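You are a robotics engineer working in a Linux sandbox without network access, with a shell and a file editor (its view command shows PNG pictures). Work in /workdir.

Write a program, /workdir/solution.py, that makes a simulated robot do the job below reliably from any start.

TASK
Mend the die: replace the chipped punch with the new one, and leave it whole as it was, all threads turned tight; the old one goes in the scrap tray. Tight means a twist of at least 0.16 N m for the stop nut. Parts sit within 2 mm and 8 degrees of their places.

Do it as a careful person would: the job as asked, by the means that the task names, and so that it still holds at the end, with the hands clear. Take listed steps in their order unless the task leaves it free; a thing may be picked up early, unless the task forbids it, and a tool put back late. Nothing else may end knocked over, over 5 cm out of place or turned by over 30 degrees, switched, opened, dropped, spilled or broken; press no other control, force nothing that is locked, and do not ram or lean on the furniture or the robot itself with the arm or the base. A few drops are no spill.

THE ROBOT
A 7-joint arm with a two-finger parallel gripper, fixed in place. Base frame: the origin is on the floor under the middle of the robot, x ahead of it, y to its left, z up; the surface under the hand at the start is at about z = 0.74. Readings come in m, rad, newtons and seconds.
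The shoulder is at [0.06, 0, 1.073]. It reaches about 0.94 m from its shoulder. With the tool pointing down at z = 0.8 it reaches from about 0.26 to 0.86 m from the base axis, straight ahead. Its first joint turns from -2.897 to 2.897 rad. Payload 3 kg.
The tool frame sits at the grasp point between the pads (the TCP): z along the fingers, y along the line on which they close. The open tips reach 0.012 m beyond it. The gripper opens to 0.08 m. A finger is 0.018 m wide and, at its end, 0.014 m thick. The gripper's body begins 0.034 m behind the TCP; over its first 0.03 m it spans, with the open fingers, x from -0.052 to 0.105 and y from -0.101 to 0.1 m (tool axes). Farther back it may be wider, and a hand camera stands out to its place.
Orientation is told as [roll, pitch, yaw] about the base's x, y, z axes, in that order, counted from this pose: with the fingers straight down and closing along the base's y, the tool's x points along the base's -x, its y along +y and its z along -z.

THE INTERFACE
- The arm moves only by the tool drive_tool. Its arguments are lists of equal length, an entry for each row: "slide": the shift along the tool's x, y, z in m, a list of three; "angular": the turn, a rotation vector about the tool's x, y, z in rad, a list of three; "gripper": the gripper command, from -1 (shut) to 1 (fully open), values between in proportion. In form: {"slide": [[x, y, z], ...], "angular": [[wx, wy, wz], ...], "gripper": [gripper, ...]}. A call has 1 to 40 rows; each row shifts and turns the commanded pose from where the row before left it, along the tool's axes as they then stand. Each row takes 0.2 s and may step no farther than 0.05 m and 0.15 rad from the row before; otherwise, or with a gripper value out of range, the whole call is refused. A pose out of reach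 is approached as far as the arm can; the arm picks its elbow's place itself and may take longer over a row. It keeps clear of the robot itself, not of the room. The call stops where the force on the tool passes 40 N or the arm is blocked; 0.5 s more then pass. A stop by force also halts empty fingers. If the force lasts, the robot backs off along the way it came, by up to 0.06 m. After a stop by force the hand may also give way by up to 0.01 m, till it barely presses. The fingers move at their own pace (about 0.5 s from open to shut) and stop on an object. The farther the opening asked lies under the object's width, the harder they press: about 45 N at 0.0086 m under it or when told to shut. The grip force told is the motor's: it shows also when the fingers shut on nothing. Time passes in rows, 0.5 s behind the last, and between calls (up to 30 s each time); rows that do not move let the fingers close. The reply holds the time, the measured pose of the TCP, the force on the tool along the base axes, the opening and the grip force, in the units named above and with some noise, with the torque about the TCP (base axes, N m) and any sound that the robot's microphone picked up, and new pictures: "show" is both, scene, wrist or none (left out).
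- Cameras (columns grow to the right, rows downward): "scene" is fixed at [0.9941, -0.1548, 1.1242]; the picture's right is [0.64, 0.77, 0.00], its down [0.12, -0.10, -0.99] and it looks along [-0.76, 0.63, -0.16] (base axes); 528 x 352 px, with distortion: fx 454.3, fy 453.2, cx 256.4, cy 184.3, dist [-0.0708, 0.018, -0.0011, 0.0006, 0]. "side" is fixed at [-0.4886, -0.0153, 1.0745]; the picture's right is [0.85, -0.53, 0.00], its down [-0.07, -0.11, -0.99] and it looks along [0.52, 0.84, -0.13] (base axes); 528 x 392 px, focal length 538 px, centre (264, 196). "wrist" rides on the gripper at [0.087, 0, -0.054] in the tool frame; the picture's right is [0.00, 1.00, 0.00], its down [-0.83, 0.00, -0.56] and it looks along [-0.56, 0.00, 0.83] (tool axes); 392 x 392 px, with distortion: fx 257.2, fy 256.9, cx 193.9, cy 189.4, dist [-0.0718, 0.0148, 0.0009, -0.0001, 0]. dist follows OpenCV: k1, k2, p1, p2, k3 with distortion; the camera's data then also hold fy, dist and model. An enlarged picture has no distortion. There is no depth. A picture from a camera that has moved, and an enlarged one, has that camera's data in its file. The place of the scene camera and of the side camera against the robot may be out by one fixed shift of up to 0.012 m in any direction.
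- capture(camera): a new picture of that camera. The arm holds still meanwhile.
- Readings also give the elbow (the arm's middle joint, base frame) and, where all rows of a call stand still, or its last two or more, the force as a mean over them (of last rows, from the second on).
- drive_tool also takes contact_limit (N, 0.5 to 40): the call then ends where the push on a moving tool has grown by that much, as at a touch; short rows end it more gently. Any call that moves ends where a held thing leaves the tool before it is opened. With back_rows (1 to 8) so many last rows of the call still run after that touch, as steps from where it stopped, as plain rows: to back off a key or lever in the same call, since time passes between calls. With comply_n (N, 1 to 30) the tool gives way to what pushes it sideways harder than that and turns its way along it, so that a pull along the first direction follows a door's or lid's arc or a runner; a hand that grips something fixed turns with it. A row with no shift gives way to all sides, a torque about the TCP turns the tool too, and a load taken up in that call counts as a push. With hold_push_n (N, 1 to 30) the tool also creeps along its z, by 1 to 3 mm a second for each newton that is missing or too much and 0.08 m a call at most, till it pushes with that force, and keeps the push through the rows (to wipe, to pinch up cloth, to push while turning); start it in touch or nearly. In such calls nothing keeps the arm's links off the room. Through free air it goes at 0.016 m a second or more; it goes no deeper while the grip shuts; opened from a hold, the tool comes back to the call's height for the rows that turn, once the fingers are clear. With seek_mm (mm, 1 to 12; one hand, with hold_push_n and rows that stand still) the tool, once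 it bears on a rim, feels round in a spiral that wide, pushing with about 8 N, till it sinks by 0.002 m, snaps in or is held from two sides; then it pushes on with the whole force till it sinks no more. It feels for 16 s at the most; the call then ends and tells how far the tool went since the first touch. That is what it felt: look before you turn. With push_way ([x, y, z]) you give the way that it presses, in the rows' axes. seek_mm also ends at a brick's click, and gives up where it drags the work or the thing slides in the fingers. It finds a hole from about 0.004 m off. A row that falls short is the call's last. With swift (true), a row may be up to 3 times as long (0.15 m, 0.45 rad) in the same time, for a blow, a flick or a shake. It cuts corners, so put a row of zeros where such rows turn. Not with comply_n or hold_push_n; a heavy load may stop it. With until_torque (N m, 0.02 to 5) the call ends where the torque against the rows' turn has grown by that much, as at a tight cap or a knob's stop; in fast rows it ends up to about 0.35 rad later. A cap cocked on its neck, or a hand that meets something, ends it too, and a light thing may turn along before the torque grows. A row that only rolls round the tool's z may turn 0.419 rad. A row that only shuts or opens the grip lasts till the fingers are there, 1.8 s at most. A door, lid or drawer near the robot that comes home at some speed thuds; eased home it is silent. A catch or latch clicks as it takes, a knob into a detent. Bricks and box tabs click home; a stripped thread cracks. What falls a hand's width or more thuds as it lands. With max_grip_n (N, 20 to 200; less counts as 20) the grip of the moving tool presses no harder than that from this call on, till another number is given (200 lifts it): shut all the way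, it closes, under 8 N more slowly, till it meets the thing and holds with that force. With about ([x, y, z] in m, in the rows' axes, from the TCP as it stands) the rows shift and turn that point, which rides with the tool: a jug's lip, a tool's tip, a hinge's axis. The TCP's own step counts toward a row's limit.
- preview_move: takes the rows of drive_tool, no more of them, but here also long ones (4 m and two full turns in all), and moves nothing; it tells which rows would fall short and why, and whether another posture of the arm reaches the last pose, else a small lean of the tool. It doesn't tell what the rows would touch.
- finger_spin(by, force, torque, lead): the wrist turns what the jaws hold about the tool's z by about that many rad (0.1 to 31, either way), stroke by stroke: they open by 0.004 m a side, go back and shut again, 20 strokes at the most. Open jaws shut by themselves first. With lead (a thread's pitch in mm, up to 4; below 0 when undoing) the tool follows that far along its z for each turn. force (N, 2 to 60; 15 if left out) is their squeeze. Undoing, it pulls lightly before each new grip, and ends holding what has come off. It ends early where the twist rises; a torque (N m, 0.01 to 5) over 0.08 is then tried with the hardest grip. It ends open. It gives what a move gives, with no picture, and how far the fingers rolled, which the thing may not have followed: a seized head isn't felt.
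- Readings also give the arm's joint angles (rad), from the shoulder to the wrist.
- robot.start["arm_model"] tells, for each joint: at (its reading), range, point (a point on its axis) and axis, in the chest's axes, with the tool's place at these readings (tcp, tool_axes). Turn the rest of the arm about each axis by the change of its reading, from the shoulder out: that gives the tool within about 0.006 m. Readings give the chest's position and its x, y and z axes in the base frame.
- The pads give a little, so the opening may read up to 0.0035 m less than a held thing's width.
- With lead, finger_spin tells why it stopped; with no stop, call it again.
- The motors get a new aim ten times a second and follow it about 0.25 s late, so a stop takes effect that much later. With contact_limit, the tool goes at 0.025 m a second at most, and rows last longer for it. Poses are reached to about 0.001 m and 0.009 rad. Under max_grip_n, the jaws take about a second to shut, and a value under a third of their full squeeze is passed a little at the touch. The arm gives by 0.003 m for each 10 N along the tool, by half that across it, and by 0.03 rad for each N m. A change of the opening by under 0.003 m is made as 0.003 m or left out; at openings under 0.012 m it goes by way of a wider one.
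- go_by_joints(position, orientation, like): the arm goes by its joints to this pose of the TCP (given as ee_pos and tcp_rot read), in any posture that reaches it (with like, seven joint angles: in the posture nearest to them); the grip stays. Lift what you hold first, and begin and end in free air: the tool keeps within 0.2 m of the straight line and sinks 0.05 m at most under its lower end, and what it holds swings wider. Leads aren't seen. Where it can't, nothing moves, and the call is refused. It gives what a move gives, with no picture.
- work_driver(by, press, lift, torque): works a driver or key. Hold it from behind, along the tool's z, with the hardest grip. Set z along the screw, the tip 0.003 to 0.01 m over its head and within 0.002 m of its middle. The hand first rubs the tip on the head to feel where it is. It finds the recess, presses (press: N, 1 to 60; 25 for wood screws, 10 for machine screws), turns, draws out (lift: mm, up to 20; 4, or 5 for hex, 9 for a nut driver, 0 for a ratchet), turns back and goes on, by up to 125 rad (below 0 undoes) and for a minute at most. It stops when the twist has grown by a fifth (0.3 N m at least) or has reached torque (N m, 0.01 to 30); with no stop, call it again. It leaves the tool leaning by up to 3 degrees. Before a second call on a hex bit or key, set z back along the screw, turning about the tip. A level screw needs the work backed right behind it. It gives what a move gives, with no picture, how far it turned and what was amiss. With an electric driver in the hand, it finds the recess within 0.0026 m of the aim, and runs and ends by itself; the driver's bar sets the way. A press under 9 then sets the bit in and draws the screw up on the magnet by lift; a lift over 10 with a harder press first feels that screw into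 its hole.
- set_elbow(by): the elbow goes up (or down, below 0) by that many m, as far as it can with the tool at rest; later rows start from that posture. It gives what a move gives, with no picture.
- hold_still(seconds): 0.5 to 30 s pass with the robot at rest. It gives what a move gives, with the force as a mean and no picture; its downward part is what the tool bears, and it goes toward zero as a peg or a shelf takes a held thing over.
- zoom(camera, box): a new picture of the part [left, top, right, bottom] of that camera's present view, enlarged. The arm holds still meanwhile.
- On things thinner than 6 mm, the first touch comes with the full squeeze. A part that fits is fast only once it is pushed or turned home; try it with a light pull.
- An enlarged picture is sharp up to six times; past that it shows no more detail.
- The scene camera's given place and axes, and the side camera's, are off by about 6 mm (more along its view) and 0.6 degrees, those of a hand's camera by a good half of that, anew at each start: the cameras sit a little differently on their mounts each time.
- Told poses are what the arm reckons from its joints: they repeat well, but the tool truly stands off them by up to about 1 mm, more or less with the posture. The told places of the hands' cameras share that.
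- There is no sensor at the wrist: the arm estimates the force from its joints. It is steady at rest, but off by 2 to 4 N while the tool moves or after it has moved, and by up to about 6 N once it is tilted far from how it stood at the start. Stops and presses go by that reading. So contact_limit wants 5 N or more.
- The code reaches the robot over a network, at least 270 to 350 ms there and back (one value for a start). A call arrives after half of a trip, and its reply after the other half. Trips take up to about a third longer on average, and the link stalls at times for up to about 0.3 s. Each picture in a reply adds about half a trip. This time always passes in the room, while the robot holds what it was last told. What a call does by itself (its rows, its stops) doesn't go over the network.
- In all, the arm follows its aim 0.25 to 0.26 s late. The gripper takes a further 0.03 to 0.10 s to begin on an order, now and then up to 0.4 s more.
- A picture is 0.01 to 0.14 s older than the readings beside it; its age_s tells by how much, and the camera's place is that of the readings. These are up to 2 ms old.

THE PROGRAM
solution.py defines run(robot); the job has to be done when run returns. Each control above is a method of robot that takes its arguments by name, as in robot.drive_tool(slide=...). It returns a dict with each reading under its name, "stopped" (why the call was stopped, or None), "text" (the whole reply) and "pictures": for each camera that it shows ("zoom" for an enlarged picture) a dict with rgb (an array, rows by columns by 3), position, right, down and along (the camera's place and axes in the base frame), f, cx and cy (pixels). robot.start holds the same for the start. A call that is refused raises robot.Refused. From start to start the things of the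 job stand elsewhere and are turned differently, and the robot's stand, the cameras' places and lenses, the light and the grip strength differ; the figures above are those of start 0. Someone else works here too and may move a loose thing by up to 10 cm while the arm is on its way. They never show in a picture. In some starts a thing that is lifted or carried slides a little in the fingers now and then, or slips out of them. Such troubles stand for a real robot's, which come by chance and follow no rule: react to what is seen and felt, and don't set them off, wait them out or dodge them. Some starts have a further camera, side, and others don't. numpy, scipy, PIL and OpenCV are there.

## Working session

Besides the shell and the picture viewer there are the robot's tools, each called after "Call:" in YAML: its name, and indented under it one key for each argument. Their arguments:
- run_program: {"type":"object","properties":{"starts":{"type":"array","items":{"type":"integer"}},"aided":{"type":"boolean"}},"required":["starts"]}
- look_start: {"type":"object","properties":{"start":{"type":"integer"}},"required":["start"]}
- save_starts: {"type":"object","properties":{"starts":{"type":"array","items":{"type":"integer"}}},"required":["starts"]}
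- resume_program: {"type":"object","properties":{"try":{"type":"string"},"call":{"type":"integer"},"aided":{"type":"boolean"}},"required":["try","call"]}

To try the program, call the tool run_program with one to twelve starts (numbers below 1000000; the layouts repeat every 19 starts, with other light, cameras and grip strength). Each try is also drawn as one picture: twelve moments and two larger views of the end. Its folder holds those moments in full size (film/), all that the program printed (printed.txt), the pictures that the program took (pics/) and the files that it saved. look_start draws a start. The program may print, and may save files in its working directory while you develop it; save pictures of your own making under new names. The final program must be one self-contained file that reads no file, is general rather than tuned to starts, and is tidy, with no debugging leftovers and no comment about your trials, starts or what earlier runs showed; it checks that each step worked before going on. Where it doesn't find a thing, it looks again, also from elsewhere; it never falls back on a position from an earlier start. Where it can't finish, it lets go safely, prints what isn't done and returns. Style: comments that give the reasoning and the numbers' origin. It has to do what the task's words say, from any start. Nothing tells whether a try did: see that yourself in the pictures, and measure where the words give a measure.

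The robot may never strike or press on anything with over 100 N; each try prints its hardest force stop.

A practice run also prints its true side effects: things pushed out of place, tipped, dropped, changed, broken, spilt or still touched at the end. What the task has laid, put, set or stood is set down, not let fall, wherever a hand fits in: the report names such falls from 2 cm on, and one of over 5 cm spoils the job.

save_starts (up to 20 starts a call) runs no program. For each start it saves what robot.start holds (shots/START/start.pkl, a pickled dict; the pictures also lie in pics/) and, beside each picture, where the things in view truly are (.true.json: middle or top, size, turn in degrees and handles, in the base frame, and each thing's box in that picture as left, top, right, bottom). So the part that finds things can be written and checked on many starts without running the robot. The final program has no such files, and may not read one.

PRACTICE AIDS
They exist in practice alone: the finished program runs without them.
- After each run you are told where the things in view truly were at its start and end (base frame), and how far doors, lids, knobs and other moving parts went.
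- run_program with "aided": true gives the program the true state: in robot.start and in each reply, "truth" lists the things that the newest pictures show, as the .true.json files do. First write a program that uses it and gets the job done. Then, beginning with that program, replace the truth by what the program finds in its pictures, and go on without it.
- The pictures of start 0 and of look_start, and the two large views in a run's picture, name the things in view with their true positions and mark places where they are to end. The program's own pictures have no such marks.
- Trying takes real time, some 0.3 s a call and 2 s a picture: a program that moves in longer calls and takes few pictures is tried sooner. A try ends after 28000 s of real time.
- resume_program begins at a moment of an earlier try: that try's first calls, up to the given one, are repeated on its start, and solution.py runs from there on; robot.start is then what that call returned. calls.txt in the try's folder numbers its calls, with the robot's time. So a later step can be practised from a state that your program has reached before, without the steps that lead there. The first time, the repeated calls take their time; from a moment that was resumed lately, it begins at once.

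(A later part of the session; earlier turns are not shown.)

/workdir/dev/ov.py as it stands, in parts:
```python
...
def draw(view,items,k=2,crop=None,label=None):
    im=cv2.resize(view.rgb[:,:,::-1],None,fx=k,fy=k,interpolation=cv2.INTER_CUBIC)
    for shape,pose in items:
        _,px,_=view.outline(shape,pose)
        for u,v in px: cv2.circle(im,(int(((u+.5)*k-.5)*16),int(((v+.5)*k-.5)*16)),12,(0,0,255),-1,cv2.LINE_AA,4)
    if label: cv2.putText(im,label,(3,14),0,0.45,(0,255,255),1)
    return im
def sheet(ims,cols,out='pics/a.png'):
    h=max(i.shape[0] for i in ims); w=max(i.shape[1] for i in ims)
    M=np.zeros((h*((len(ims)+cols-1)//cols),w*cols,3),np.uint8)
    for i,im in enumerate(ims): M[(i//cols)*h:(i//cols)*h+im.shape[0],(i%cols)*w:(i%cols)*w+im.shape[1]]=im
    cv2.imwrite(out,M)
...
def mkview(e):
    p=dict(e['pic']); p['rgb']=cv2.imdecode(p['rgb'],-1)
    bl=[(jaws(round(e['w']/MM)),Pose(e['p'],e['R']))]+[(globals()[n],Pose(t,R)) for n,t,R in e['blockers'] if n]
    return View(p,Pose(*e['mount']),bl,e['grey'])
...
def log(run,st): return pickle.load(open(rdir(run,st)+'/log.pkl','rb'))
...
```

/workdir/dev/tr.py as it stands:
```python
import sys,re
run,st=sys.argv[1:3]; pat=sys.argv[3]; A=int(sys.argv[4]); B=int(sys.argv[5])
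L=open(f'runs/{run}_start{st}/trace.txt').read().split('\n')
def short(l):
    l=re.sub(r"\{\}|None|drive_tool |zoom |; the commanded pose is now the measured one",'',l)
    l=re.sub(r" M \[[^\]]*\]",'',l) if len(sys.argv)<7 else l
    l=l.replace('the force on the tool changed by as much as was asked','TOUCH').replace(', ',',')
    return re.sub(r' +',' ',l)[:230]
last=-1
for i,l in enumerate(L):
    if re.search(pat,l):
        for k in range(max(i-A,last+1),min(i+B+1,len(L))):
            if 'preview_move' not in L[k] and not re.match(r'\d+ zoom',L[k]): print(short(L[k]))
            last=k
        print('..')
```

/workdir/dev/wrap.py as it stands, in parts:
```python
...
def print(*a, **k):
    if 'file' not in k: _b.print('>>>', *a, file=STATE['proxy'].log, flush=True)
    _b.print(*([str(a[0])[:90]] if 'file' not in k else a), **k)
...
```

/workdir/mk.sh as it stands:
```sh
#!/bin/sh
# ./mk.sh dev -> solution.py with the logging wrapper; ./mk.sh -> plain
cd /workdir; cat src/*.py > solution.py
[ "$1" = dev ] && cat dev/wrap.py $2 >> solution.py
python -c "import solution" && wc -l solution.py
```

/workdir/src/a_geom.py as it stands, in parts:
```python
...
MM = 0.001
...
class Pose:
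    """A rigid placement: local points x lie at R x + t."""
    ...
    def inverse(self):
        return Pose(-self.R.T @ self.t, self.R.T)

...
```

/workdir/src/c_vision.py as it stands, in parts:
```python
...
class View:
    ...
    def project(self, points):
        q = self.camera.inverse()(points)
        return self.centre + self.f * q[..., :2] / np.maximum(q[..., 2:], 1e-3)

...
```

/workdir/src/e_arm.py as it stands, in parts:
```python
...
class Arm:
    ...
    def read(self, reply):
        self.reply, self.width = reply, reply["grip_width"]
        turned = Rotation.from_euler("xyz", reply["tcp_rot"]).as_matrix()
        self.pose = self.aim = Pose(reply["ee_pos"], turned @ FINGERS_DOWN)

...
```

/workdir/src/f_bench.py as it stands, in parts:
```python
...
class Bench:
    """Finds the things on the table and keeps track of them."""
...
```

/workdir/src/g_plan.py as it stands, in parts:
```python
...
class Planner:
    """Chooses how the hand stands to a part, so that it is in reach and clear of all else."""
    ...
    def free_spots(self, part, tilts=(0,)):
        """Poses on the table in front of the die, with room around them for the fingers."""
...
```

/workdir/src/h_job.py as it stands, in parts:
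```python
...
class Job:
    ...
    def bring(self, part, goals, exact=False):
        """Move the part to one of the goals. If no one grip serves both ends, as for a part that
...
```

```bash
cd /workdir && cat > dev/flip.py <<'EOF'

# ---- practice only: turn parked discs upside down, then let the job go on
def _flip(job, part):
    pl, keep = job.planner, Planner.stopovers
    Planner.stopovers = lambda self, p: [partial(self.free_spots, p, (np.pi / 2, np.pi / 2 - 0.12, np.pi / 2 - 0.24))]
    take = Job.take
    class Done(Exception): pass
    def _take(self, p, *a):
        if p.pose.tilt > 3: raise Done
        take(self, p, *a)
    Job.take = _take
    try: job.bring(part, lambda: pl.free_spots(part, (np.pi - 0.4, np.pi - 0.7)))
    except Done: print('FLIPPED ' + part.name)
    finally: Planner.stopovers, Job.take = keep, take
_search = Bench.search
def _told(self, part, *a, **k):
    _search(self, part, *a, **k)
    print(f'  found {np.round(self.die.inverse()(part.pose.t) / MM)} tilt {np.degrees(part.pose.tilt):.0f}')
Bench.search = _told
_steps2 = Job.steps
def _with(self):
    s = _steps2(self)
    return s[:7] + [('flip pad', _flip, (self, self.bench.pad))] + s[7:9] + [('flip nut', _flip, (self, self.bench.nuts[0]))] + s[9:]
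Job.steps = _with
EOF
./mk.sh dev dev/flip.py
```

```text
1546 solution.py
```

Call:
run_program:
  starts: [1,4,9,12]
  aided: true

```text
start 1: the program ran to its end; ended at 1244 s after 483 calls; force stops 0; side effects: none; picture: runs/022_start1/film.png
truly, at the start (base frame, m): die ring middle [0.659, 0.21, 0.769], turned -90.0 degrees; die spring middle [0.659, 0.262, 0.778], turned -90.0 degrees; die spring middle [0.659, 0.158, 0.778], turned -90.0 degrees; punch plate middle [0.66, 0.21, 0.803], turned -90.0 degrees; punch middle [0.752, 0.316, 0.758], turned 132.0 degrees; backing pad middle [0.66, 0.21, 0.824], turned -90.0 degrees; shank plate middle [0.66, 0.21, 0.847], turned -90.0 degrees; stop nut middle [0.659, 0.262, 0.847], turned -90.0 degrees; stop nut middle [0.66, 0.158, 0.847], turned -90.0 degrees; chipped punch middle [0.66, 0.21, 0.804], turned -90.0 degrees; die scrap top [0.679, -0.125, 0.744], turned -90.0 degrees
truly, at the end (base frame, m): die ring middle [0.659, 0.21, 0.769], turned -90.0 degrees; die spring middle [0.66, 0.262, 0.778], turned -90.0 degrees; die spring middle [0.66, 0.158, 0.778], turned -90.0 degrees; punch plate middle [0.659, 0.21, 0.803], turned -90.0 degrees; punch middle [0.659, 0.21, 0.804], turned 162.0 degrees; backing pad middle [0.659, 0.21, 0.824], turned -129.0 degrees; shank plate middle [0.659, 0.21, 0.847], turned -90.0 degrees; stop nut middle [0.552, 0.21, 0.747], turned -98.0 degrees; stop nut middle [0.549, 0.28, 0.747], turned 86.0 degrees; chipped punch middle [0.679, -0.125, 0.762], turned -116.0 degrees; die scrap top [0.68, -0.125, 0.744], turned -90.0 degrees; punch stand middle [0.76, 0.02, 0.751], turned -90.0 degrees; die leaflet middle [0.915, 0.192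, 0.873], turned -88.0 degrees; scrap tray middle [0.68, -0.125, 0.755], turned -90.0 degrees
  found [-106.   93.    0.] tilt 0
backing pad: it is not where it should be
  found [-170. -177.    0.] tilt 0
backing pad: it is not where it should be
  found [-137. -141.   12.] tilt 180
FLIPPED backing pad
backing pad: it is not where it should be
  found [-148. -162.   14.] tilt 88
backing pad: it is not where it should be
  found [-140. -111.    0.] tilt 0
left nut: stopped in row 8: the arm was blocked (hand on something outside); the commanded
left nut: stopped in row 8: the arm was blocked (hand on something outside); the commanded
left nut: stopped in row 8: the arm was blocked (hand on something outside); the commanded
left nut: stopped in row 8: the arm was blocked (hand on something outside); the commanded
left nut: stopped in row 8: the arm was blocked (hand on something outside); the commanded
left nut: stopped in row 8: the arm was blocked (hand on something outside); the commanded
left nut: stopped in row 8: the arm was blocked (hand on something outside); the commanded
left nut: stopped in row 8: the arm was blocked (hand on something outside); the commanded
left nut: stopped in row 8: the arm was blocked (hand on something outside); the commanded
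left nut: stopped in row 8: the arm was blocked (hand on something outside); the commanded
left nut: stopped in row 8: the arm was blocked (hand on something outside); the commanded
left nut: stopped in row 8: the arm was blocked (hand on something outside); the commanded
Stopped: the left nut would not go to its place. Not done: flip nut; screw the left nut ti

start 4: the program ran to its end; ended at 1653 s after 628 calls; force stops 2, the hardest at 50 N; side effects: none; picture: runs/022_start4/film.png
truly, at the start (base frame, m): die ring middle [0.609, 0.46, 0.769], turned -90.0 degrees; die spring middle [0.609, 0.512, 0.778], turned -90.0 degrees; die spring middle [0.609, 0.408, 0.778], turned -90.0 degrees; punch plate middle [0.61, 0.46, 0.803], turned -90.0 degrees; punch middle [0.724, 0.26, 0.751], turned -76.0 degrees; backing pad middle [0.61, 0.46, 0.824], turned -90.0 degrees; shank plate middle [0.61, 0.46, 0.847], turned -90.0 degrees; stop nut middle [0.609, 0.512, 0.847], turned -90.0 degrees; stop nut middle [0.609, 0.408, 0.847], turned -90.0 degrees; chipped punch middle [0.61, 0.46, 0.804], turned -90.0 degrees; die scrap top [0.629, 0.125, 0.744], turned -90.0 degrees; punch stand middle [0.66, 0.263, 0.751], turned -75.0 degrees; scrap tray middle [0.629, 0.125, 0.755], turned -90.0 degrees
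truly, at the end (base frame, m): die ring middle [0.609, 0.46, 0.769], turned -90.0 degrees; die spring middle [0.61, 0.512, 0.778], turned -90.0 degrees; die spring middle [0.61, 0.408, 0.778], turned -90.0 degrees; punch plate middle [0.61, 0.46, 0.803], turned -90.0 degrees; punch middle [0.61, 0.46, 0.804], turned -170.0 degrees; backing pad middle [0.61, 0.46, 0.824], turned -68.0 degrees; shank plate middle [0.61, 0.46, 0.847], turned -90.0 degrees; stop nut middle [0.501, 0.459, 0.747], turned 89.0 degrees; stop nut middle [0.5, 0.531, 0.747], turned 90.0 degrees; chipped punch middle [0.629, 0.126, 0.762], turned -64.0 degrees; die scrap top [0.63, 0.125, 0.744], turned -90.0 degrees; punch stand middle [0.66, 0.263, 0.751], turned -75.0 degrees; die leaflet middle [0.886, 0.501, 0.873], turned -94.0 degrees; scrap tray middle [0.63, 0.125, 0.755], turned -90.0 degrees
  found [208. 100.   7.] tilt 77
new punch: it is not where it should be
  found [  -1. -188.    8.] tilt 77
new punch: it is not where it should be
  found [  -1. -188.    7.] tilt 77
backing pad: it is not where it should be
  found [  -5. -199.    1.] tilt 0
backing pad: it is not where it should be
  found [  -1. -243.   11.] tilt 176
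FLIPPED backing pad
backing pad: it has shifted
backing pad: it is not where it should be
  found [  -2. -220.   17.] tilt 90
left nut: stopped in row 5: the held thing left the tool; the commanded pose is now the me
  found [  -0. -109.   -0.] tilt 0
left nut: stopped in row 8: the arm was blocked (hand on something outside); the commanded
left nut: stopped in row 10: the arm was blocked (hand on something outside); the commande
left nut: stopped in row 8: the arm was blocked (hand on something outside); the commanded
left nut: stopped in row 8: the arm was blocked (hand on something outside); the commanded
left nut: stopped in row 8: the force on the tool passed its limit at 44 N (the readings a
left nut: stopped in row 8: the arm was blocked (hand on something outside); the commanded
left nut: stopped in row 8: the force on the tool passed its limit at 50 N (the readings a
left nut: stopped in row 10: the arm was blocked (hand on something outside); the commande
left nut: stopped in row 8: the arm was blocked (hand on something outside); the commanded
left nut: stopped in row 9: the arm was blocked (hand on something outside); the commanded
left nut: stopped in row 8: the arm was blocked (hand on something outside); the commanded
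Stopped: the left nut would not go to its place. Not done: flip nut; screw the left nut ti

start 9: the program ran to its end; ended at 1954 s after 754 calls; force stops 0; side effects: none; picture: runs/022_start9/film.png
truly, at the start (base frame, m): die ring middle [0.759, 0.31, 0.769], turned -90.0 degrees; die spring middle [0.759, 0.362, 0.778], turned -90.0 degrees; die spring middle [0.759, 0.258, 0.778], turned -90.0 degrees; punch plate middle [0.76, 0.31, 0.803], turned -90.0 degrees; punch middle [0.654, 0.196, 0.758], turned 157.0 degrees; backing pad middle [0.76, 0.31, 0.824], turned -90.0 degrees; shank plate middle [0.76, 0.31, 0.847], turned -90.0 degrees; stop nut middle [0.76, 0.362, 0.847], turned -90.0 degrees; stop nut middle [0.76, 0.258, 0.847], turned -90.0 degrees; chipped punch middle [0.76, 0.31, 0.804], turned -90.0 degrees; die scrap top [0.779, -0.025, 0.744], turned -90.0 degrees
truly, at the end (base frame, m): 
  found [ 113. -105.    0.] tilt 0
backing pad: it is not where it should be
  found [   3. -201.   12.] tilt 180
FLIPPED backing pad
backing pad: it is not where it should be
  found [  -6. -223.   14.] tilt 92
backing pad: it is not where it should be
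  found [  -0. -229.    0.] tilt 0
left nut: it is not where it should be
  found [   4. -175.   14.] tilt 91
left nut: it is not where it should be
  found [   3. -160.   -3.] tilt 0
left nut: it is not where it should be
  found [ -11. -172.   14.] tilt 90
left nut: it is not where it should be
  found [  -3. -119.   -3.] tilt 0
left nut: it is not where it should be
  found [ -11. -167.   14.] tilt 90
left nut: it is not where it should be
  found [   0. -115.   -3.] tilt 0
left nut: it is not where it should be
  found [ -12. -170.   14.] tilt 90
left nut: it is not where it should be
  found [  -1. -114.   -2.] tilt 0
left nut: it is not where it should be
  found [ -11. -169.   14.] tilt 90
left nut: it is not where it should be
  found [   1. -118.   -3.] tilt 0
left nut: it is not where it should be
  found [ -11. -171.   15.] tilt 90
left nut: it is not where it should be
Stopped: the left nut would not go to its place. Not done: flip nut; screw the left nut ti

start 12: the program ran to its end; ended at 1231 s after 443 calls; force stops 0; side effects: none; picture: runs/022_start12/film.png
truly, at the start (base frame, m): die ring middle [0.65, -0.495, 0.769], turned -135.0 degrees; die spring middle [0.687, -0.458, 0.778], turned -135.0 degrees; die spring middle [0.613, -0.531, 0.778], turned -135.0 degrees; punch plate middle [0.65, -0.495, 0.803], turned -135.0 degrees; punch middle [0.551, -0.507, 0.758], turned 6.0 degrees; backing pad middle [0.65, -0.495, 0.824], turned -135.0 degrees; shank plate middle [0.65, -0.495, 0.847], turned -135.0 degrees; stop nut middle [0.687, -0.458, 0.847], turned -135.0 degrees; stop nut middle [0.613, -0.531, 0.847], turned -135.0 degrees; chipped punch middle [0.65, -0.495, 0.804], turned -135.0 degrees;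 die scrap top [0.427, -0.746, 0.744], turned -135.0 degrees
truly, at the end (base frame, m): 
  found [ 79. -61.   0.] tilt 0
backing pad: it is not where it should be
  found [   2. -199.   12.] tilt 180
FLIPPED backing pad
backing pad: it is not where it should be
  found [  11. -220.   16.] tilt 90
left nut: it is not where it should be
  found [  66. -117.   14.] tilt 90
left nut: stopped in row 20: the arm was blocked (hand on something outside); the commande
left nut: it is not where it should be
  found [   3. -158.   -3.] tilt 0
Stopped: there is no room to set the left nut down. Not done: flip nut; screw the left nut
```

```bash
cd /workdir && python dev/tr.py 022 1 "arm was blocked" 5 0 2>/dev/null | head -7 | cut -c1-170; python dev/tr.py 022 4 "^>>>.*arm was blocked" 5 0 2>/dev/null| head -6| cut -c1-170;  python dev/tr.py 022 12 "^>>>.*arm was blocked" 5 0 | head -6| cut -c1-170; echo; for s in 9 12 1; do grep -E "fit any_pose (NUT|PAD)" runs/022_start$s/trace.txt | awk '{for(i=1;i<=NF;i++) if($i=="tilt") t=$(i+1); gsub(/[\[\]]/,"",$0); printf "%s %s z%.4f t%d | ", $3,$4,$8,t; if (NR%3==0) print ""}' | head -9; done
```

```text
 fit see_hold NUT 0.79 at [0.5476 0.2113 0.9088] moved [ 0.7 -0.3 -0.2] tilt 1.2 turn [0.1 0.1 0. ]
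390 _flip/put/travel/go t 1104.9 [0.4981,0.2109,0.9257] [-0.009,0.906,0.007] F [2.9,-0.4,-1.0] w 0.027 36.3 
392 carry_out/_flip/put/go t 1107.9 [0.498,0.2111,0.7983] [-0.016,0.913,0.002] F [2.3,0.9,-2.4] w 0.027 36.2 stopped in row 8: the arm was blocked (hand on something outs
..
>>> left nut: stopped in row 8: the arm was blocked (hand on something outside)
..
 fit see_hold NUT 0.72 at [0.4832 0.2109 0.9193] moved [ 0.1 0. -0.1] tilt 76.3 turn [ 0. -0.2 0. ]
 fit see_hold NUT 0.76 at [0.4985 0.4603 0.9069] moved [ 0.1 0.3 -0.1] tilt 0.8 turn [0. 0. 0.]
533 _flip/put/travel/go t 1511.7 [0.4494,0.4601,0.9251] [0.0,0.962,0.01] F [0.1,0.6,0.7] w 0.0269 35.8 
535 carry_out/_flip/put/go t 1514.7 [0.448,0.4654,0.8035] [0.014,0.937,0.029] F [0.1,-1.6,0.4] w 0.0269 35.9 stopped in row 8: the arm was blocked (hand on something outs
>>> left nut: stopped in row 8: the arm was blocked (hand on something outside)
..
542 carry_out/_flip/put/go t 1524.1 [0.4489,0.46,0.7908] [0.0,0.84,0.01] F [0.0,-0.5,1.0] w 0.0269 35.5 {'hardest press of base,trunk or arm so far': '43 N'}
393 carry_out/_flip/put/go t 1131.9 [0.5369,-0.3806,0.7922] [0.021,0.747,-0.764] F [0.3,0.4,0.5] w 0.0266 35.0 
 fit see_hold NUT 0.69 at [ 0.5277 -0.3705 0.7892] moved [0.3 0.4 0.4] tilt 139.8 turn [-0.3 -0.3 0. ]
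395 carry_out/_flip/put/go t 1133.7 [0.5365,-0.3807,0.7903] [0.01,0.742,-0.771] F [0.5,0.6,0.4] w 0.0266 35.7 
396 carry_out/_flip/put/lower {'contact_limit': 6} t 1139.3 [0.5316,-0.3772,0.7697] [0.007,0.736,-0.782] F [-0.1,0.4,-0.7] w 0.0266 34.9 stopped in row 20: the arm was bl
>>> left nut: stopped in row 20: the arm was blocked (hand on something outside)
..

PAD 0.88 z0.7411 t0 | PAD 0.89 z0.7517 t176 | PAD 0.49 z0.7573 t92 | 
PAD 0.92 z0.7412 t0 | PAD 0.92 z0.7523 t179 | PAD 0.47 z0.7558 t96 | 
PAD 0.43 z0.7409 t10 | PAD 0.38 z0.7531 t170 | PAD 0.80 z0.7566 t93 | 
PAD 0.41 z0.7405 t6 | PAD 0.41 z0.7522 t173 | PAD 0.88 z0.7545 t91 | 
PAD 0.94 z0.7406 t0 | PAD 0.70 z0.7515 t179 | PAD 0.40 z0.7589 t97 | 
NUT 0.39 z0.7398 t3 | NUT 0.37 z0.7526 t177 | NUT 0.74 z0.7543 t91 | 
NUT 0.44 z0.7404 t3 | NUT 0.44 z0.7532 t173 | NUT 0.75 z0.7541 t91 | 
NUT 0.80 z0.7378 t4 | NUT 0.73 z0.7519 t178 | NUT 0.41 z0.7542 t89 | 
NUT 0.41 z0.7396 t0 | NUT 0.38 z0.7526 t176 | NUT 0.72 z0.7555 t90 | 
PAD 0.91 z0.7408 t0 | PAD 0.93 z0.7520 t179 | PAD 0.49 z0.7571 t95 | 
PAD 0.92 z0.7408 t0 | PAD 0.93 z0.7519 t179 | PAD 0.46 z0.7534 t93 | 
PAD 0.39 z0.7400 t6 | PAD 0.36 z0.7534 t174 | PAD 0.88 z0.7563 t89 | 
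PAD 0.31 z0.7413 t6 | PAD 0.28 z0.7521 t172 | PAD 0.87 z0.7565 t90 | 
NUT 0.37 z0.7405 t7 | NUT 0.37 z0.7535 t173 | NUT 0.76 z0.7559 t89 | 
NUT 0.49 z0.7413 t5 | NUT 0.40 z0.7557 t173 | NUT 0.82 z0.7538 t90 | 
NUT 0.82 z0.7371 t4 | NUT 0.73 z0.7515 t178 | NUT 0.46 z0.7549 t105 | 
PAD 0.19 z0.7406 t1 | PAD 0.18 z0.7525 t177 | PAD 0.21 z0.7578 t89 | 
PAD 0.21 z0.7538 t54 | PAD 0.93 z0.7406 t0 | PAD 0.71 z0.7517 t179 | 
PAD 0.48 z0.7533 t93 | PAD 0.83 z0.7426 t6 | PAD 0.88 z0.7523 t177 | 
PAD 0.52 z0.7542 t92 | PAD 0.93 z0.7413 t0 | PAD 0.93 z0.7525 t179 | 
PAD 0.47 z0.7537 t92 | PAD 0.39 z0.7412 t3 | PAD 0.34 z0.7527 t177 | 
PAD 0.81 z0.7569 t89 | PAD 0.38 z0.7406 t5 | PAD 0.36 z0.7532 t176 | 
PAD 0.88 z0.7543 t88 | PAD 0.91 z0.7407 t0 | PAD 0.70 z0.7516 t179 | 
PAD 0.52 z0.7563 t101 | 
```

View /workdir/runs/022_start1/film.png

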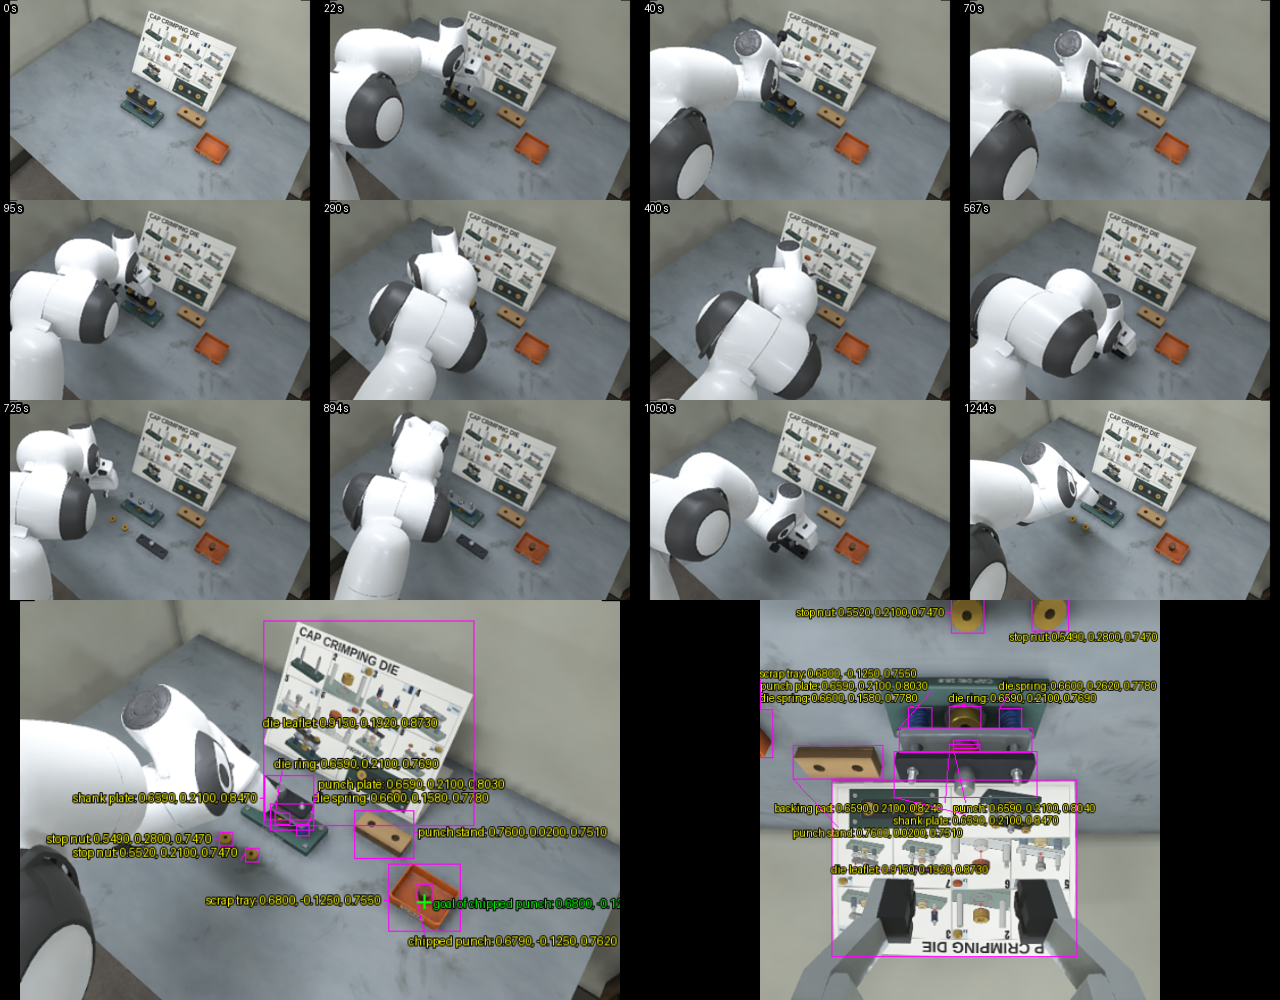

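```bash
cd /workdir && cat > dev/t21.py <<'EOF'
exec(open('dev/ov.py').read())
ims=[]
for st,shape in ((9,'NUT'),(12,'PAD')):
    for e in log('022',st):
        if e['tag']=='any_pose' and e['fits'][0][0]==shape and e['fits'][1][3]>0.72:
            v=mkview(e); f=e['fits'][1]; c=v.project(f[1]).astype(int)
            for items in ([],[(globals()[shape],Pose(f[1],f[2]))]):
                im=draw(v,items,2); ims.append(im[max(c[1]*2-130,0):c[1]*2+170,max(c[0]*2-150,0):c[0]*2+150])
            break
sheet(ims,4)
EOF
python dev/t21.py
```

```text
(no output)
```

View /workdir/pics/a.png

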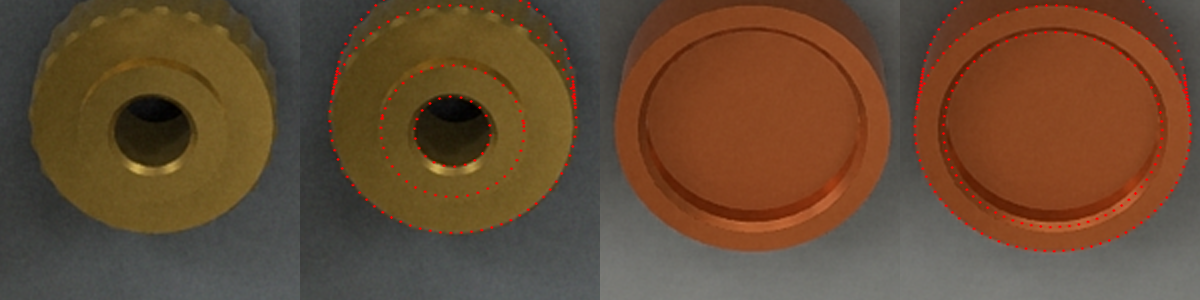

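```bash
cd /workdir && ls && wc -l src/*.py dev/*.py && cat mk.sh && cat src/a_geom.py src/b_parts.py
```

```text
dev
mk.sh
pics
runs
shots
solution.py
src
start0
summ.py
   203 src/a_geom.py
    47 src/b_parts.py
   192 src/c_vision.py
   152 src/d_find.py
   160 src/e_arm.py
   278 src/f_bench.py
    94 src/g_plan.py
   324 src/h_job.py
    63 dev/dims.py
    59 dev/dimsF.py
    22 dev/drop.py
    13 dev/e1.py
    12 dev/e2.py
     7 dev/e3.py
    59 dev/e4.py
    16 dev/e5.py
    23 dev/e6.py
    25 dev/e7.py
    19 dev/e8.py
    29 dev/e9.py
    24 dev/flip.py
    15 dev/grid.py
    61 dev/lib0.py
    15 dev/mont.py
    31 dev/ov.py
     9 dev/show.py
    12 dev/stats.py
    10 dev/t1.py
    26 dev/t10.py
    16 dev/t11.py
     9 dev/t12.py
    18 dev/t13.py
    12 dev/t14.py
     9 dev/t15.py
    23 dev/t16.py
    13 dev/t17.py
     6 dev/t18.py
    16 dev/t19.py
    29 dev/t2.py
    19 dev/t20.py
    10 dev/t21.py
    21 dev/t3.py
     7 dev/t4.py
    28 dev/t5.py
    10 dev/t6.py
    19 dev/t7.py
    36 dev/t8.py
     6 dev/t9.py
    15 dev/tr.py
    72 dev/wrap.py
  2394 total
#!/bin/sh
# ./mk.sh dev -> solution.py with the logging wrapper; ./mk.sh -> plain
cd /workdir; cat src/*.py > solution.py
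[ "$1" = dev ] && cat dev/wrap.py $2 >> solution.py
python -c "import solution" && wc -l solution.py
from contextlib import suppress
from functools import lru_cache, partial
from itertools import islice, product

import numpy as np
import cv2
from scipy.optimize import least_squares
from scipy.spatial.transform import Rotation

MM = 0.001
UP = np.array([0.0, 0.0, 1.0])
TABLE = 0.74
SHOULDER = np.array([0.06, 0.0, 1.073])


# ---------------------------------------------------------------- geometry

def turn(vector):
    return cv2.Rodrigues(np.asarray(vector, float))[0]


def turn_z(angle):
    return turn([0.0, 0.0, angle])


def turn_vector(R):
    return Rotation.from_matrix(R).as_rotvec()


def wrap(angle, period=2 * np.pi):
    return (angle + period / 2) % period - period / 2


def norm(v):
    return float(np.linalg.norm(v))


def circle(steps):
    return np.arange(steps) * 2 * np.pi / steps


def azimuth(p):
    return float(np.arctan2(p[1] - SHOULDER[1], p[0] - SHOULDER[0]))


def at_height(p, z):
    return np.array([p[0], p[1], z])


class Pose:
    """A rigid placement: local points x lie at R x + t."""

    def __init__(self, t=(0, 0, 0), R=None):
        self.t = np.array(t, float)
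        self.R = np.eye(3) if R is None else np.array(R, float)

    def __call__(self, x):
        return np.asarray(x, float) @ self.R.T + self.t

    def __mul__(self, other):
        return Pose(self(other.t), self.R @ other.R)

    def inverse(self):
        return Pose(-self.R.T @ self.t, self.R.T)

    def shifted(self, by):
        return Pose(self.t + by, self.R)

    def nudged(self, x):
        """Shifted by x[:3] and turned by x[3:] about its own origin, in outer axes."""
        return Pose(self.t + x[:3], turn(x[3:]) @ self.R)

    @property
    def heading(self):
        """Direction of the local y axis, as a turn about the vertical."""
        return float(np.arctan2(-self.R[0, 1], self.R[1, 1]))

    @property
    def tilt(self):
        return float(np.arccos(np.clip(self.R[2, 2], -1, 1)))


class Shape:
    """Cylinders and slabs, given in mm: the edges they show and the space they fill."""

    def __init__(self):
        self.points, self.tangents = np.zeros((0, 3)), np.zeros((0, 3))
        self.walls, self.cylinders, self.boxes = [], [], []

    def _add(self, points, tangents):
        self.points = np.vstack([self.points, points * MM])
        self.tangents = np.vstack([self.tangents, tangents])
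        return self

    def ring(self, r, z, x=0, y=0, start=0, span=2 * np.pi):
        n = max(3, int(r * span / 1.2))
        a = start + (np.arange(n) + 0.5) * span / n
        return self._add(np.c_[x + r * np.cos(a), y + r * np.sin(a), np.full(n, z)],
                         np.c_[-np.sin(a), np.cos(a), np.zeros(n)])

    def line(self, a, b):
        a, b = np.array(a, float), np.array(b, float)
        n = max(2, int(norm(b - a) / 2.5))
        return self._add(a + np.outer((np.arange(n) + 0.5) / n, b - a),
                         np.tile((b - a) / norm(b - a), (n, 1)))

    def outline(self, hx, hy, z, corner):
        for s in (-1, 1):
            self.line((corner - hx, s * hy, z), (hx - corner, s * hy, z))
            self.line((s * hx, corner - hy, z), (s * hx, hy - corner, z))
        for i, (sx, sy) in enumerate(((1, 1), (-1, 1), (-1, -1), (1, -1))):
            self.ring(corner, z, sx * (hx - corner), sy * (hy - corner), i * np.pi / 2, np.pi / 2)
        return self

    def block(self, low, high):
        self.boxes.append((np.array(low) * MM, np.array(high) * MM))
        return self

    def box(self, xs, ys, zs):
        """A block between these limits, with its twelve edges."""
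        for i in (0, 1):
            for k in (0, 1):
                self.line((xs[0], ys[i], zs[k]), (xs[1], ys[i], zs[k]))
                self.line((xs[i], ys[0], zs[k]), (xs[i], ys[1], zs[k]))
                self.line((xs[i], ys[k], zs[0]), (xs[i], ys[k], zs[1]))
        return self.block(*np.sort([xs, ys, zs]).T)

    def slab(self, hx, hy, z0, z1, corner):
        self.outline(hx, hy, z0, corner).outline(hx, hy, z1, corner)
        self.block((-hx, corner - hy, z0), (hx, hy - corner, z1))
        return self.block((corner - hx, -hy, z0), (hx - corner, hy, z1))

    def rod(self, r, z0, z1, x=0, y=0, bevels=(0, 0)):
        """A cylinder with its two rims; a bevelled rim shows two edges, and None none."""
        self.walls.append(np.array([x, y, z0, z1, r]) * MM)
        inset = [b or 0 for b in bevels]
        self.cylinders.append(np.array([x, y, z0 + inset[0], z1 - inset[1], r]) * MM)
        for z, inward, bevel in ((z0, 1, bevels[0]), (z1, -1, bevels[1])):
            if bevel is not None:
                self.ring(r - bevel, z, x, y)
            if bevel:
                self.ring(r, z + inward * bevel, x, y)
        return self

    def join(self, other, x=0, y=0, z=0):
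        d = np.array([x, y, z]) * MM
        self._add((other.points + d) / MM, other.tangents)
        for mine, theirs in ((self.walls, other.walls), (self.cylinders, other.cylinders)):
            mine += [c + [d[0], d[1], d[2], d[2], 0] for c in theirs]
        self.boxes += [(low + d, high + d) for low, high in other.boxes]
        return self

    def corners(self):
        """For each solid, points whose convex hull it is."""
        for low, high in self.boxes:
            yield np.array(list(product(*zip(low, high))))
        for x, y, z0, z1, r in self.cylinders:
            yield np.array([(x + r * np.cos(a), y + r * np.sin(a), z) for a in circle(16) for z in (z0, z1)])

    def hides(self, points, eye, skin=0.3 * MM):
        """Which points are out of sight from the eye (both in this shape's frame)."""
        d = eye - points
        d[np.abs(d) < 1e-9] = 1e-9
        hidden = np.zeros(len(points), bool)
        for low, high in self.boxes:
            a, b = (low + skin - points) / d, (high - skin - points) / d
            hidden |= np.minimum(a, b).max(1).clip(0) < np.maximum(a, b).min(1).clip(None, 1)
        flat = (d[:, :2] ** 2).sum(1)
        for x, y, z0, z1, r in self.cylinders:
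            o = points[:, :2] - [x, y]
            middle = -(o * d[:, :2]).sum(1) / flat
            half = np.sqrt((middle ** 2 - ((o ** 2).sum(1) - (r - skin) ** 2) / flat).clip(0))
            a, b = (z0 + skin - points[:, 2]) / d[:, 2], (z1 - skin - points[:, 2]) / d[:, 2]
            hidden |= (np.maximum(middle - half, np.minimum(a, b)).clip(0)
                       < np.minimum(middle + half, np.maximum(a, b)).clip(None, 1))
        return hidden

    def edges(self, eye):
        """Points and tangents of the rims and outlines that are in sight from the eye."""
        points, tangents = [self.points], [self.tangents]
        for x, y, z0, z1, r in self.walls:
            d = eye[:2] - [x, y]
            if norm(d) > r:
                z = np.arange(z0 + MM, z1 - 0.7 * MM, MM)
                for side in (-1, 1):
                    a = np.arctan2(d[1], d[0]) + side * np.arccos(r / norm(d))
                    points.append(np.c_[np.tile([x + r * np.cos(a), y + r * np.sin(a)], (len(z), 1)), z])
                    tangents.append(np.tile(UP, (len(z), 1)))
        points, tangents = np.vstack(points), np.vstack(tangents)
        seen = ~self.hides(points, eye)
        return points[seen], tangents[seen]

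    def distance(self, points):
        """How far each point is from the solid (0 inside)."""
        gap = np.full(len(points), np.inf)
        for low, high in self.boxes:
            out = np.maximum(low - points, points - high).clip(0)
            gap = np.minimum(gap, np.linalg.norm(out, axis=1))
        for x, y, z0, z1, r in self.cylinders:
            radial = (np.hypot(points[:, 0] - x, points[:, 1] - y) - r).clip(0)
            axial = np.maximum(z0 - points[:, 2], points[:, 2] - z1).clip(0)
            gap = np.minimum(gap, np.hypot(radial, axial))
        return gap


# ---------------------------------------------------------------- the parts
# Sizes in mm, measured in enlarged hand-camera pictures. Each part's origin is the middle of
# its underside. The die's x runs from post to post and its y away from the robot.

POST = 52
NUT = Shape().rod(13.95, 3, 13, bevels=(0, 0.5)).rod(8, 0, 3, bevels=(0, None)).ring(4.25, 13).ring(4.25, 0)
PAD = Shape().rod(17, 0, 12, bevels=(0, 0.6)).ring(13.5, 0)
PUNCH = Shape().rod(13, 22, 36, bevels=(0, 1)).rod(8, 0, 22, bevels=(1, None))
PLATE = (Shape().slab(67.8, 19.8, 0, 10, 6).rod(9.9, 10, 33.6, bevels=(0, 1))
         .ring(7.1, 10, POST).ring(7.1, 10, -POST))
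FRAME = Shape().slab(91.7, 39.7, 0, 16.7, 3).slab(68, 20, 58, 67.9, 6)
for _x in (-1, 1):
    FRAME.rod(7, 68, 100.5, _x * POST, bevels=(None, 0)).rod(3.9, 100.5, 114, _x * POST, bevels=(None, 0.9))
    FRAME.cylinders.append(np.array([_x * POST, 0, 17, 58, 12.5]) * MM)  # spring
    FRAME.ring(5.5, 21.8, _x * 80, 27).ring(5.5, 21.8, _x * 80, -27)  # bolt heads
FRAME.cylinders.append(np.array([0, 0, 17, 40, 18]) * MM)  # die ring
WHOLE = Shape().join(FRAME).join(PAD, z=78).join(PLATE, z=90).join(NUT, POST, z=101).join(NUT, -POST, z=101)
STAND = Shape().slab(58, 25, 0, 22, 2)
TRAY = Shape().outline(55, 45, 30, 7).outline(52, 42, 30, 4).outline(55, 45, 0, 7)
TRAY.block((-53, -43, 0), (53, 43, 4))
for _x in (-1, 1):
    TRAY.block((_x * 53.5 - 1.5, -42, 0), (_x * 53.5 + 1.5, 42, 30))
    TRAY.block((-52, _x * 43.5 - 1.5, 0), (52, _x * 43.5 + 1.5, 30))


@lru_cache
def jaws(opening):
    """The fingers at this opening (mm) and the face of the gripper's body, in the tool frame."""
    shape, h = Shape().box((-19, 19), (-100, 100), (-45, -34)), opening / 2
    for s in (-1, 1):
        shape.box((-9, 9), (s * h, s * (h + 14.5)), (-6, 12))
        shape.box((-10, 10), (s * (h + 7), s * (h + 20)), (-15, -6))
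        shape.box((-10.5, 10.5), (s * (h + 7), s * (h + 26)), (-34, -15))
    return shape


@lru_cache
def hand(opening):
    """The jaws with the rest of the gripper, its plug, and the camera on its stalk."""
    shape = Shape().join(jaws(opening))
    for half, zs in ((23, (-62, -45)), (26, (-85, -62)), (33, (-105, -85))):
        shape.box((-half, half), (-101, 101), zs)
    shape.box((-54, -26), (-22, 22), (-85, -45))
    shape.box((26, 50), (-8, 8), (-100, -80)).box((50, 77), (-8, 8), (-92, -68))
    return shape.box((76, 113), (-14, 14), (-83, -46))
```

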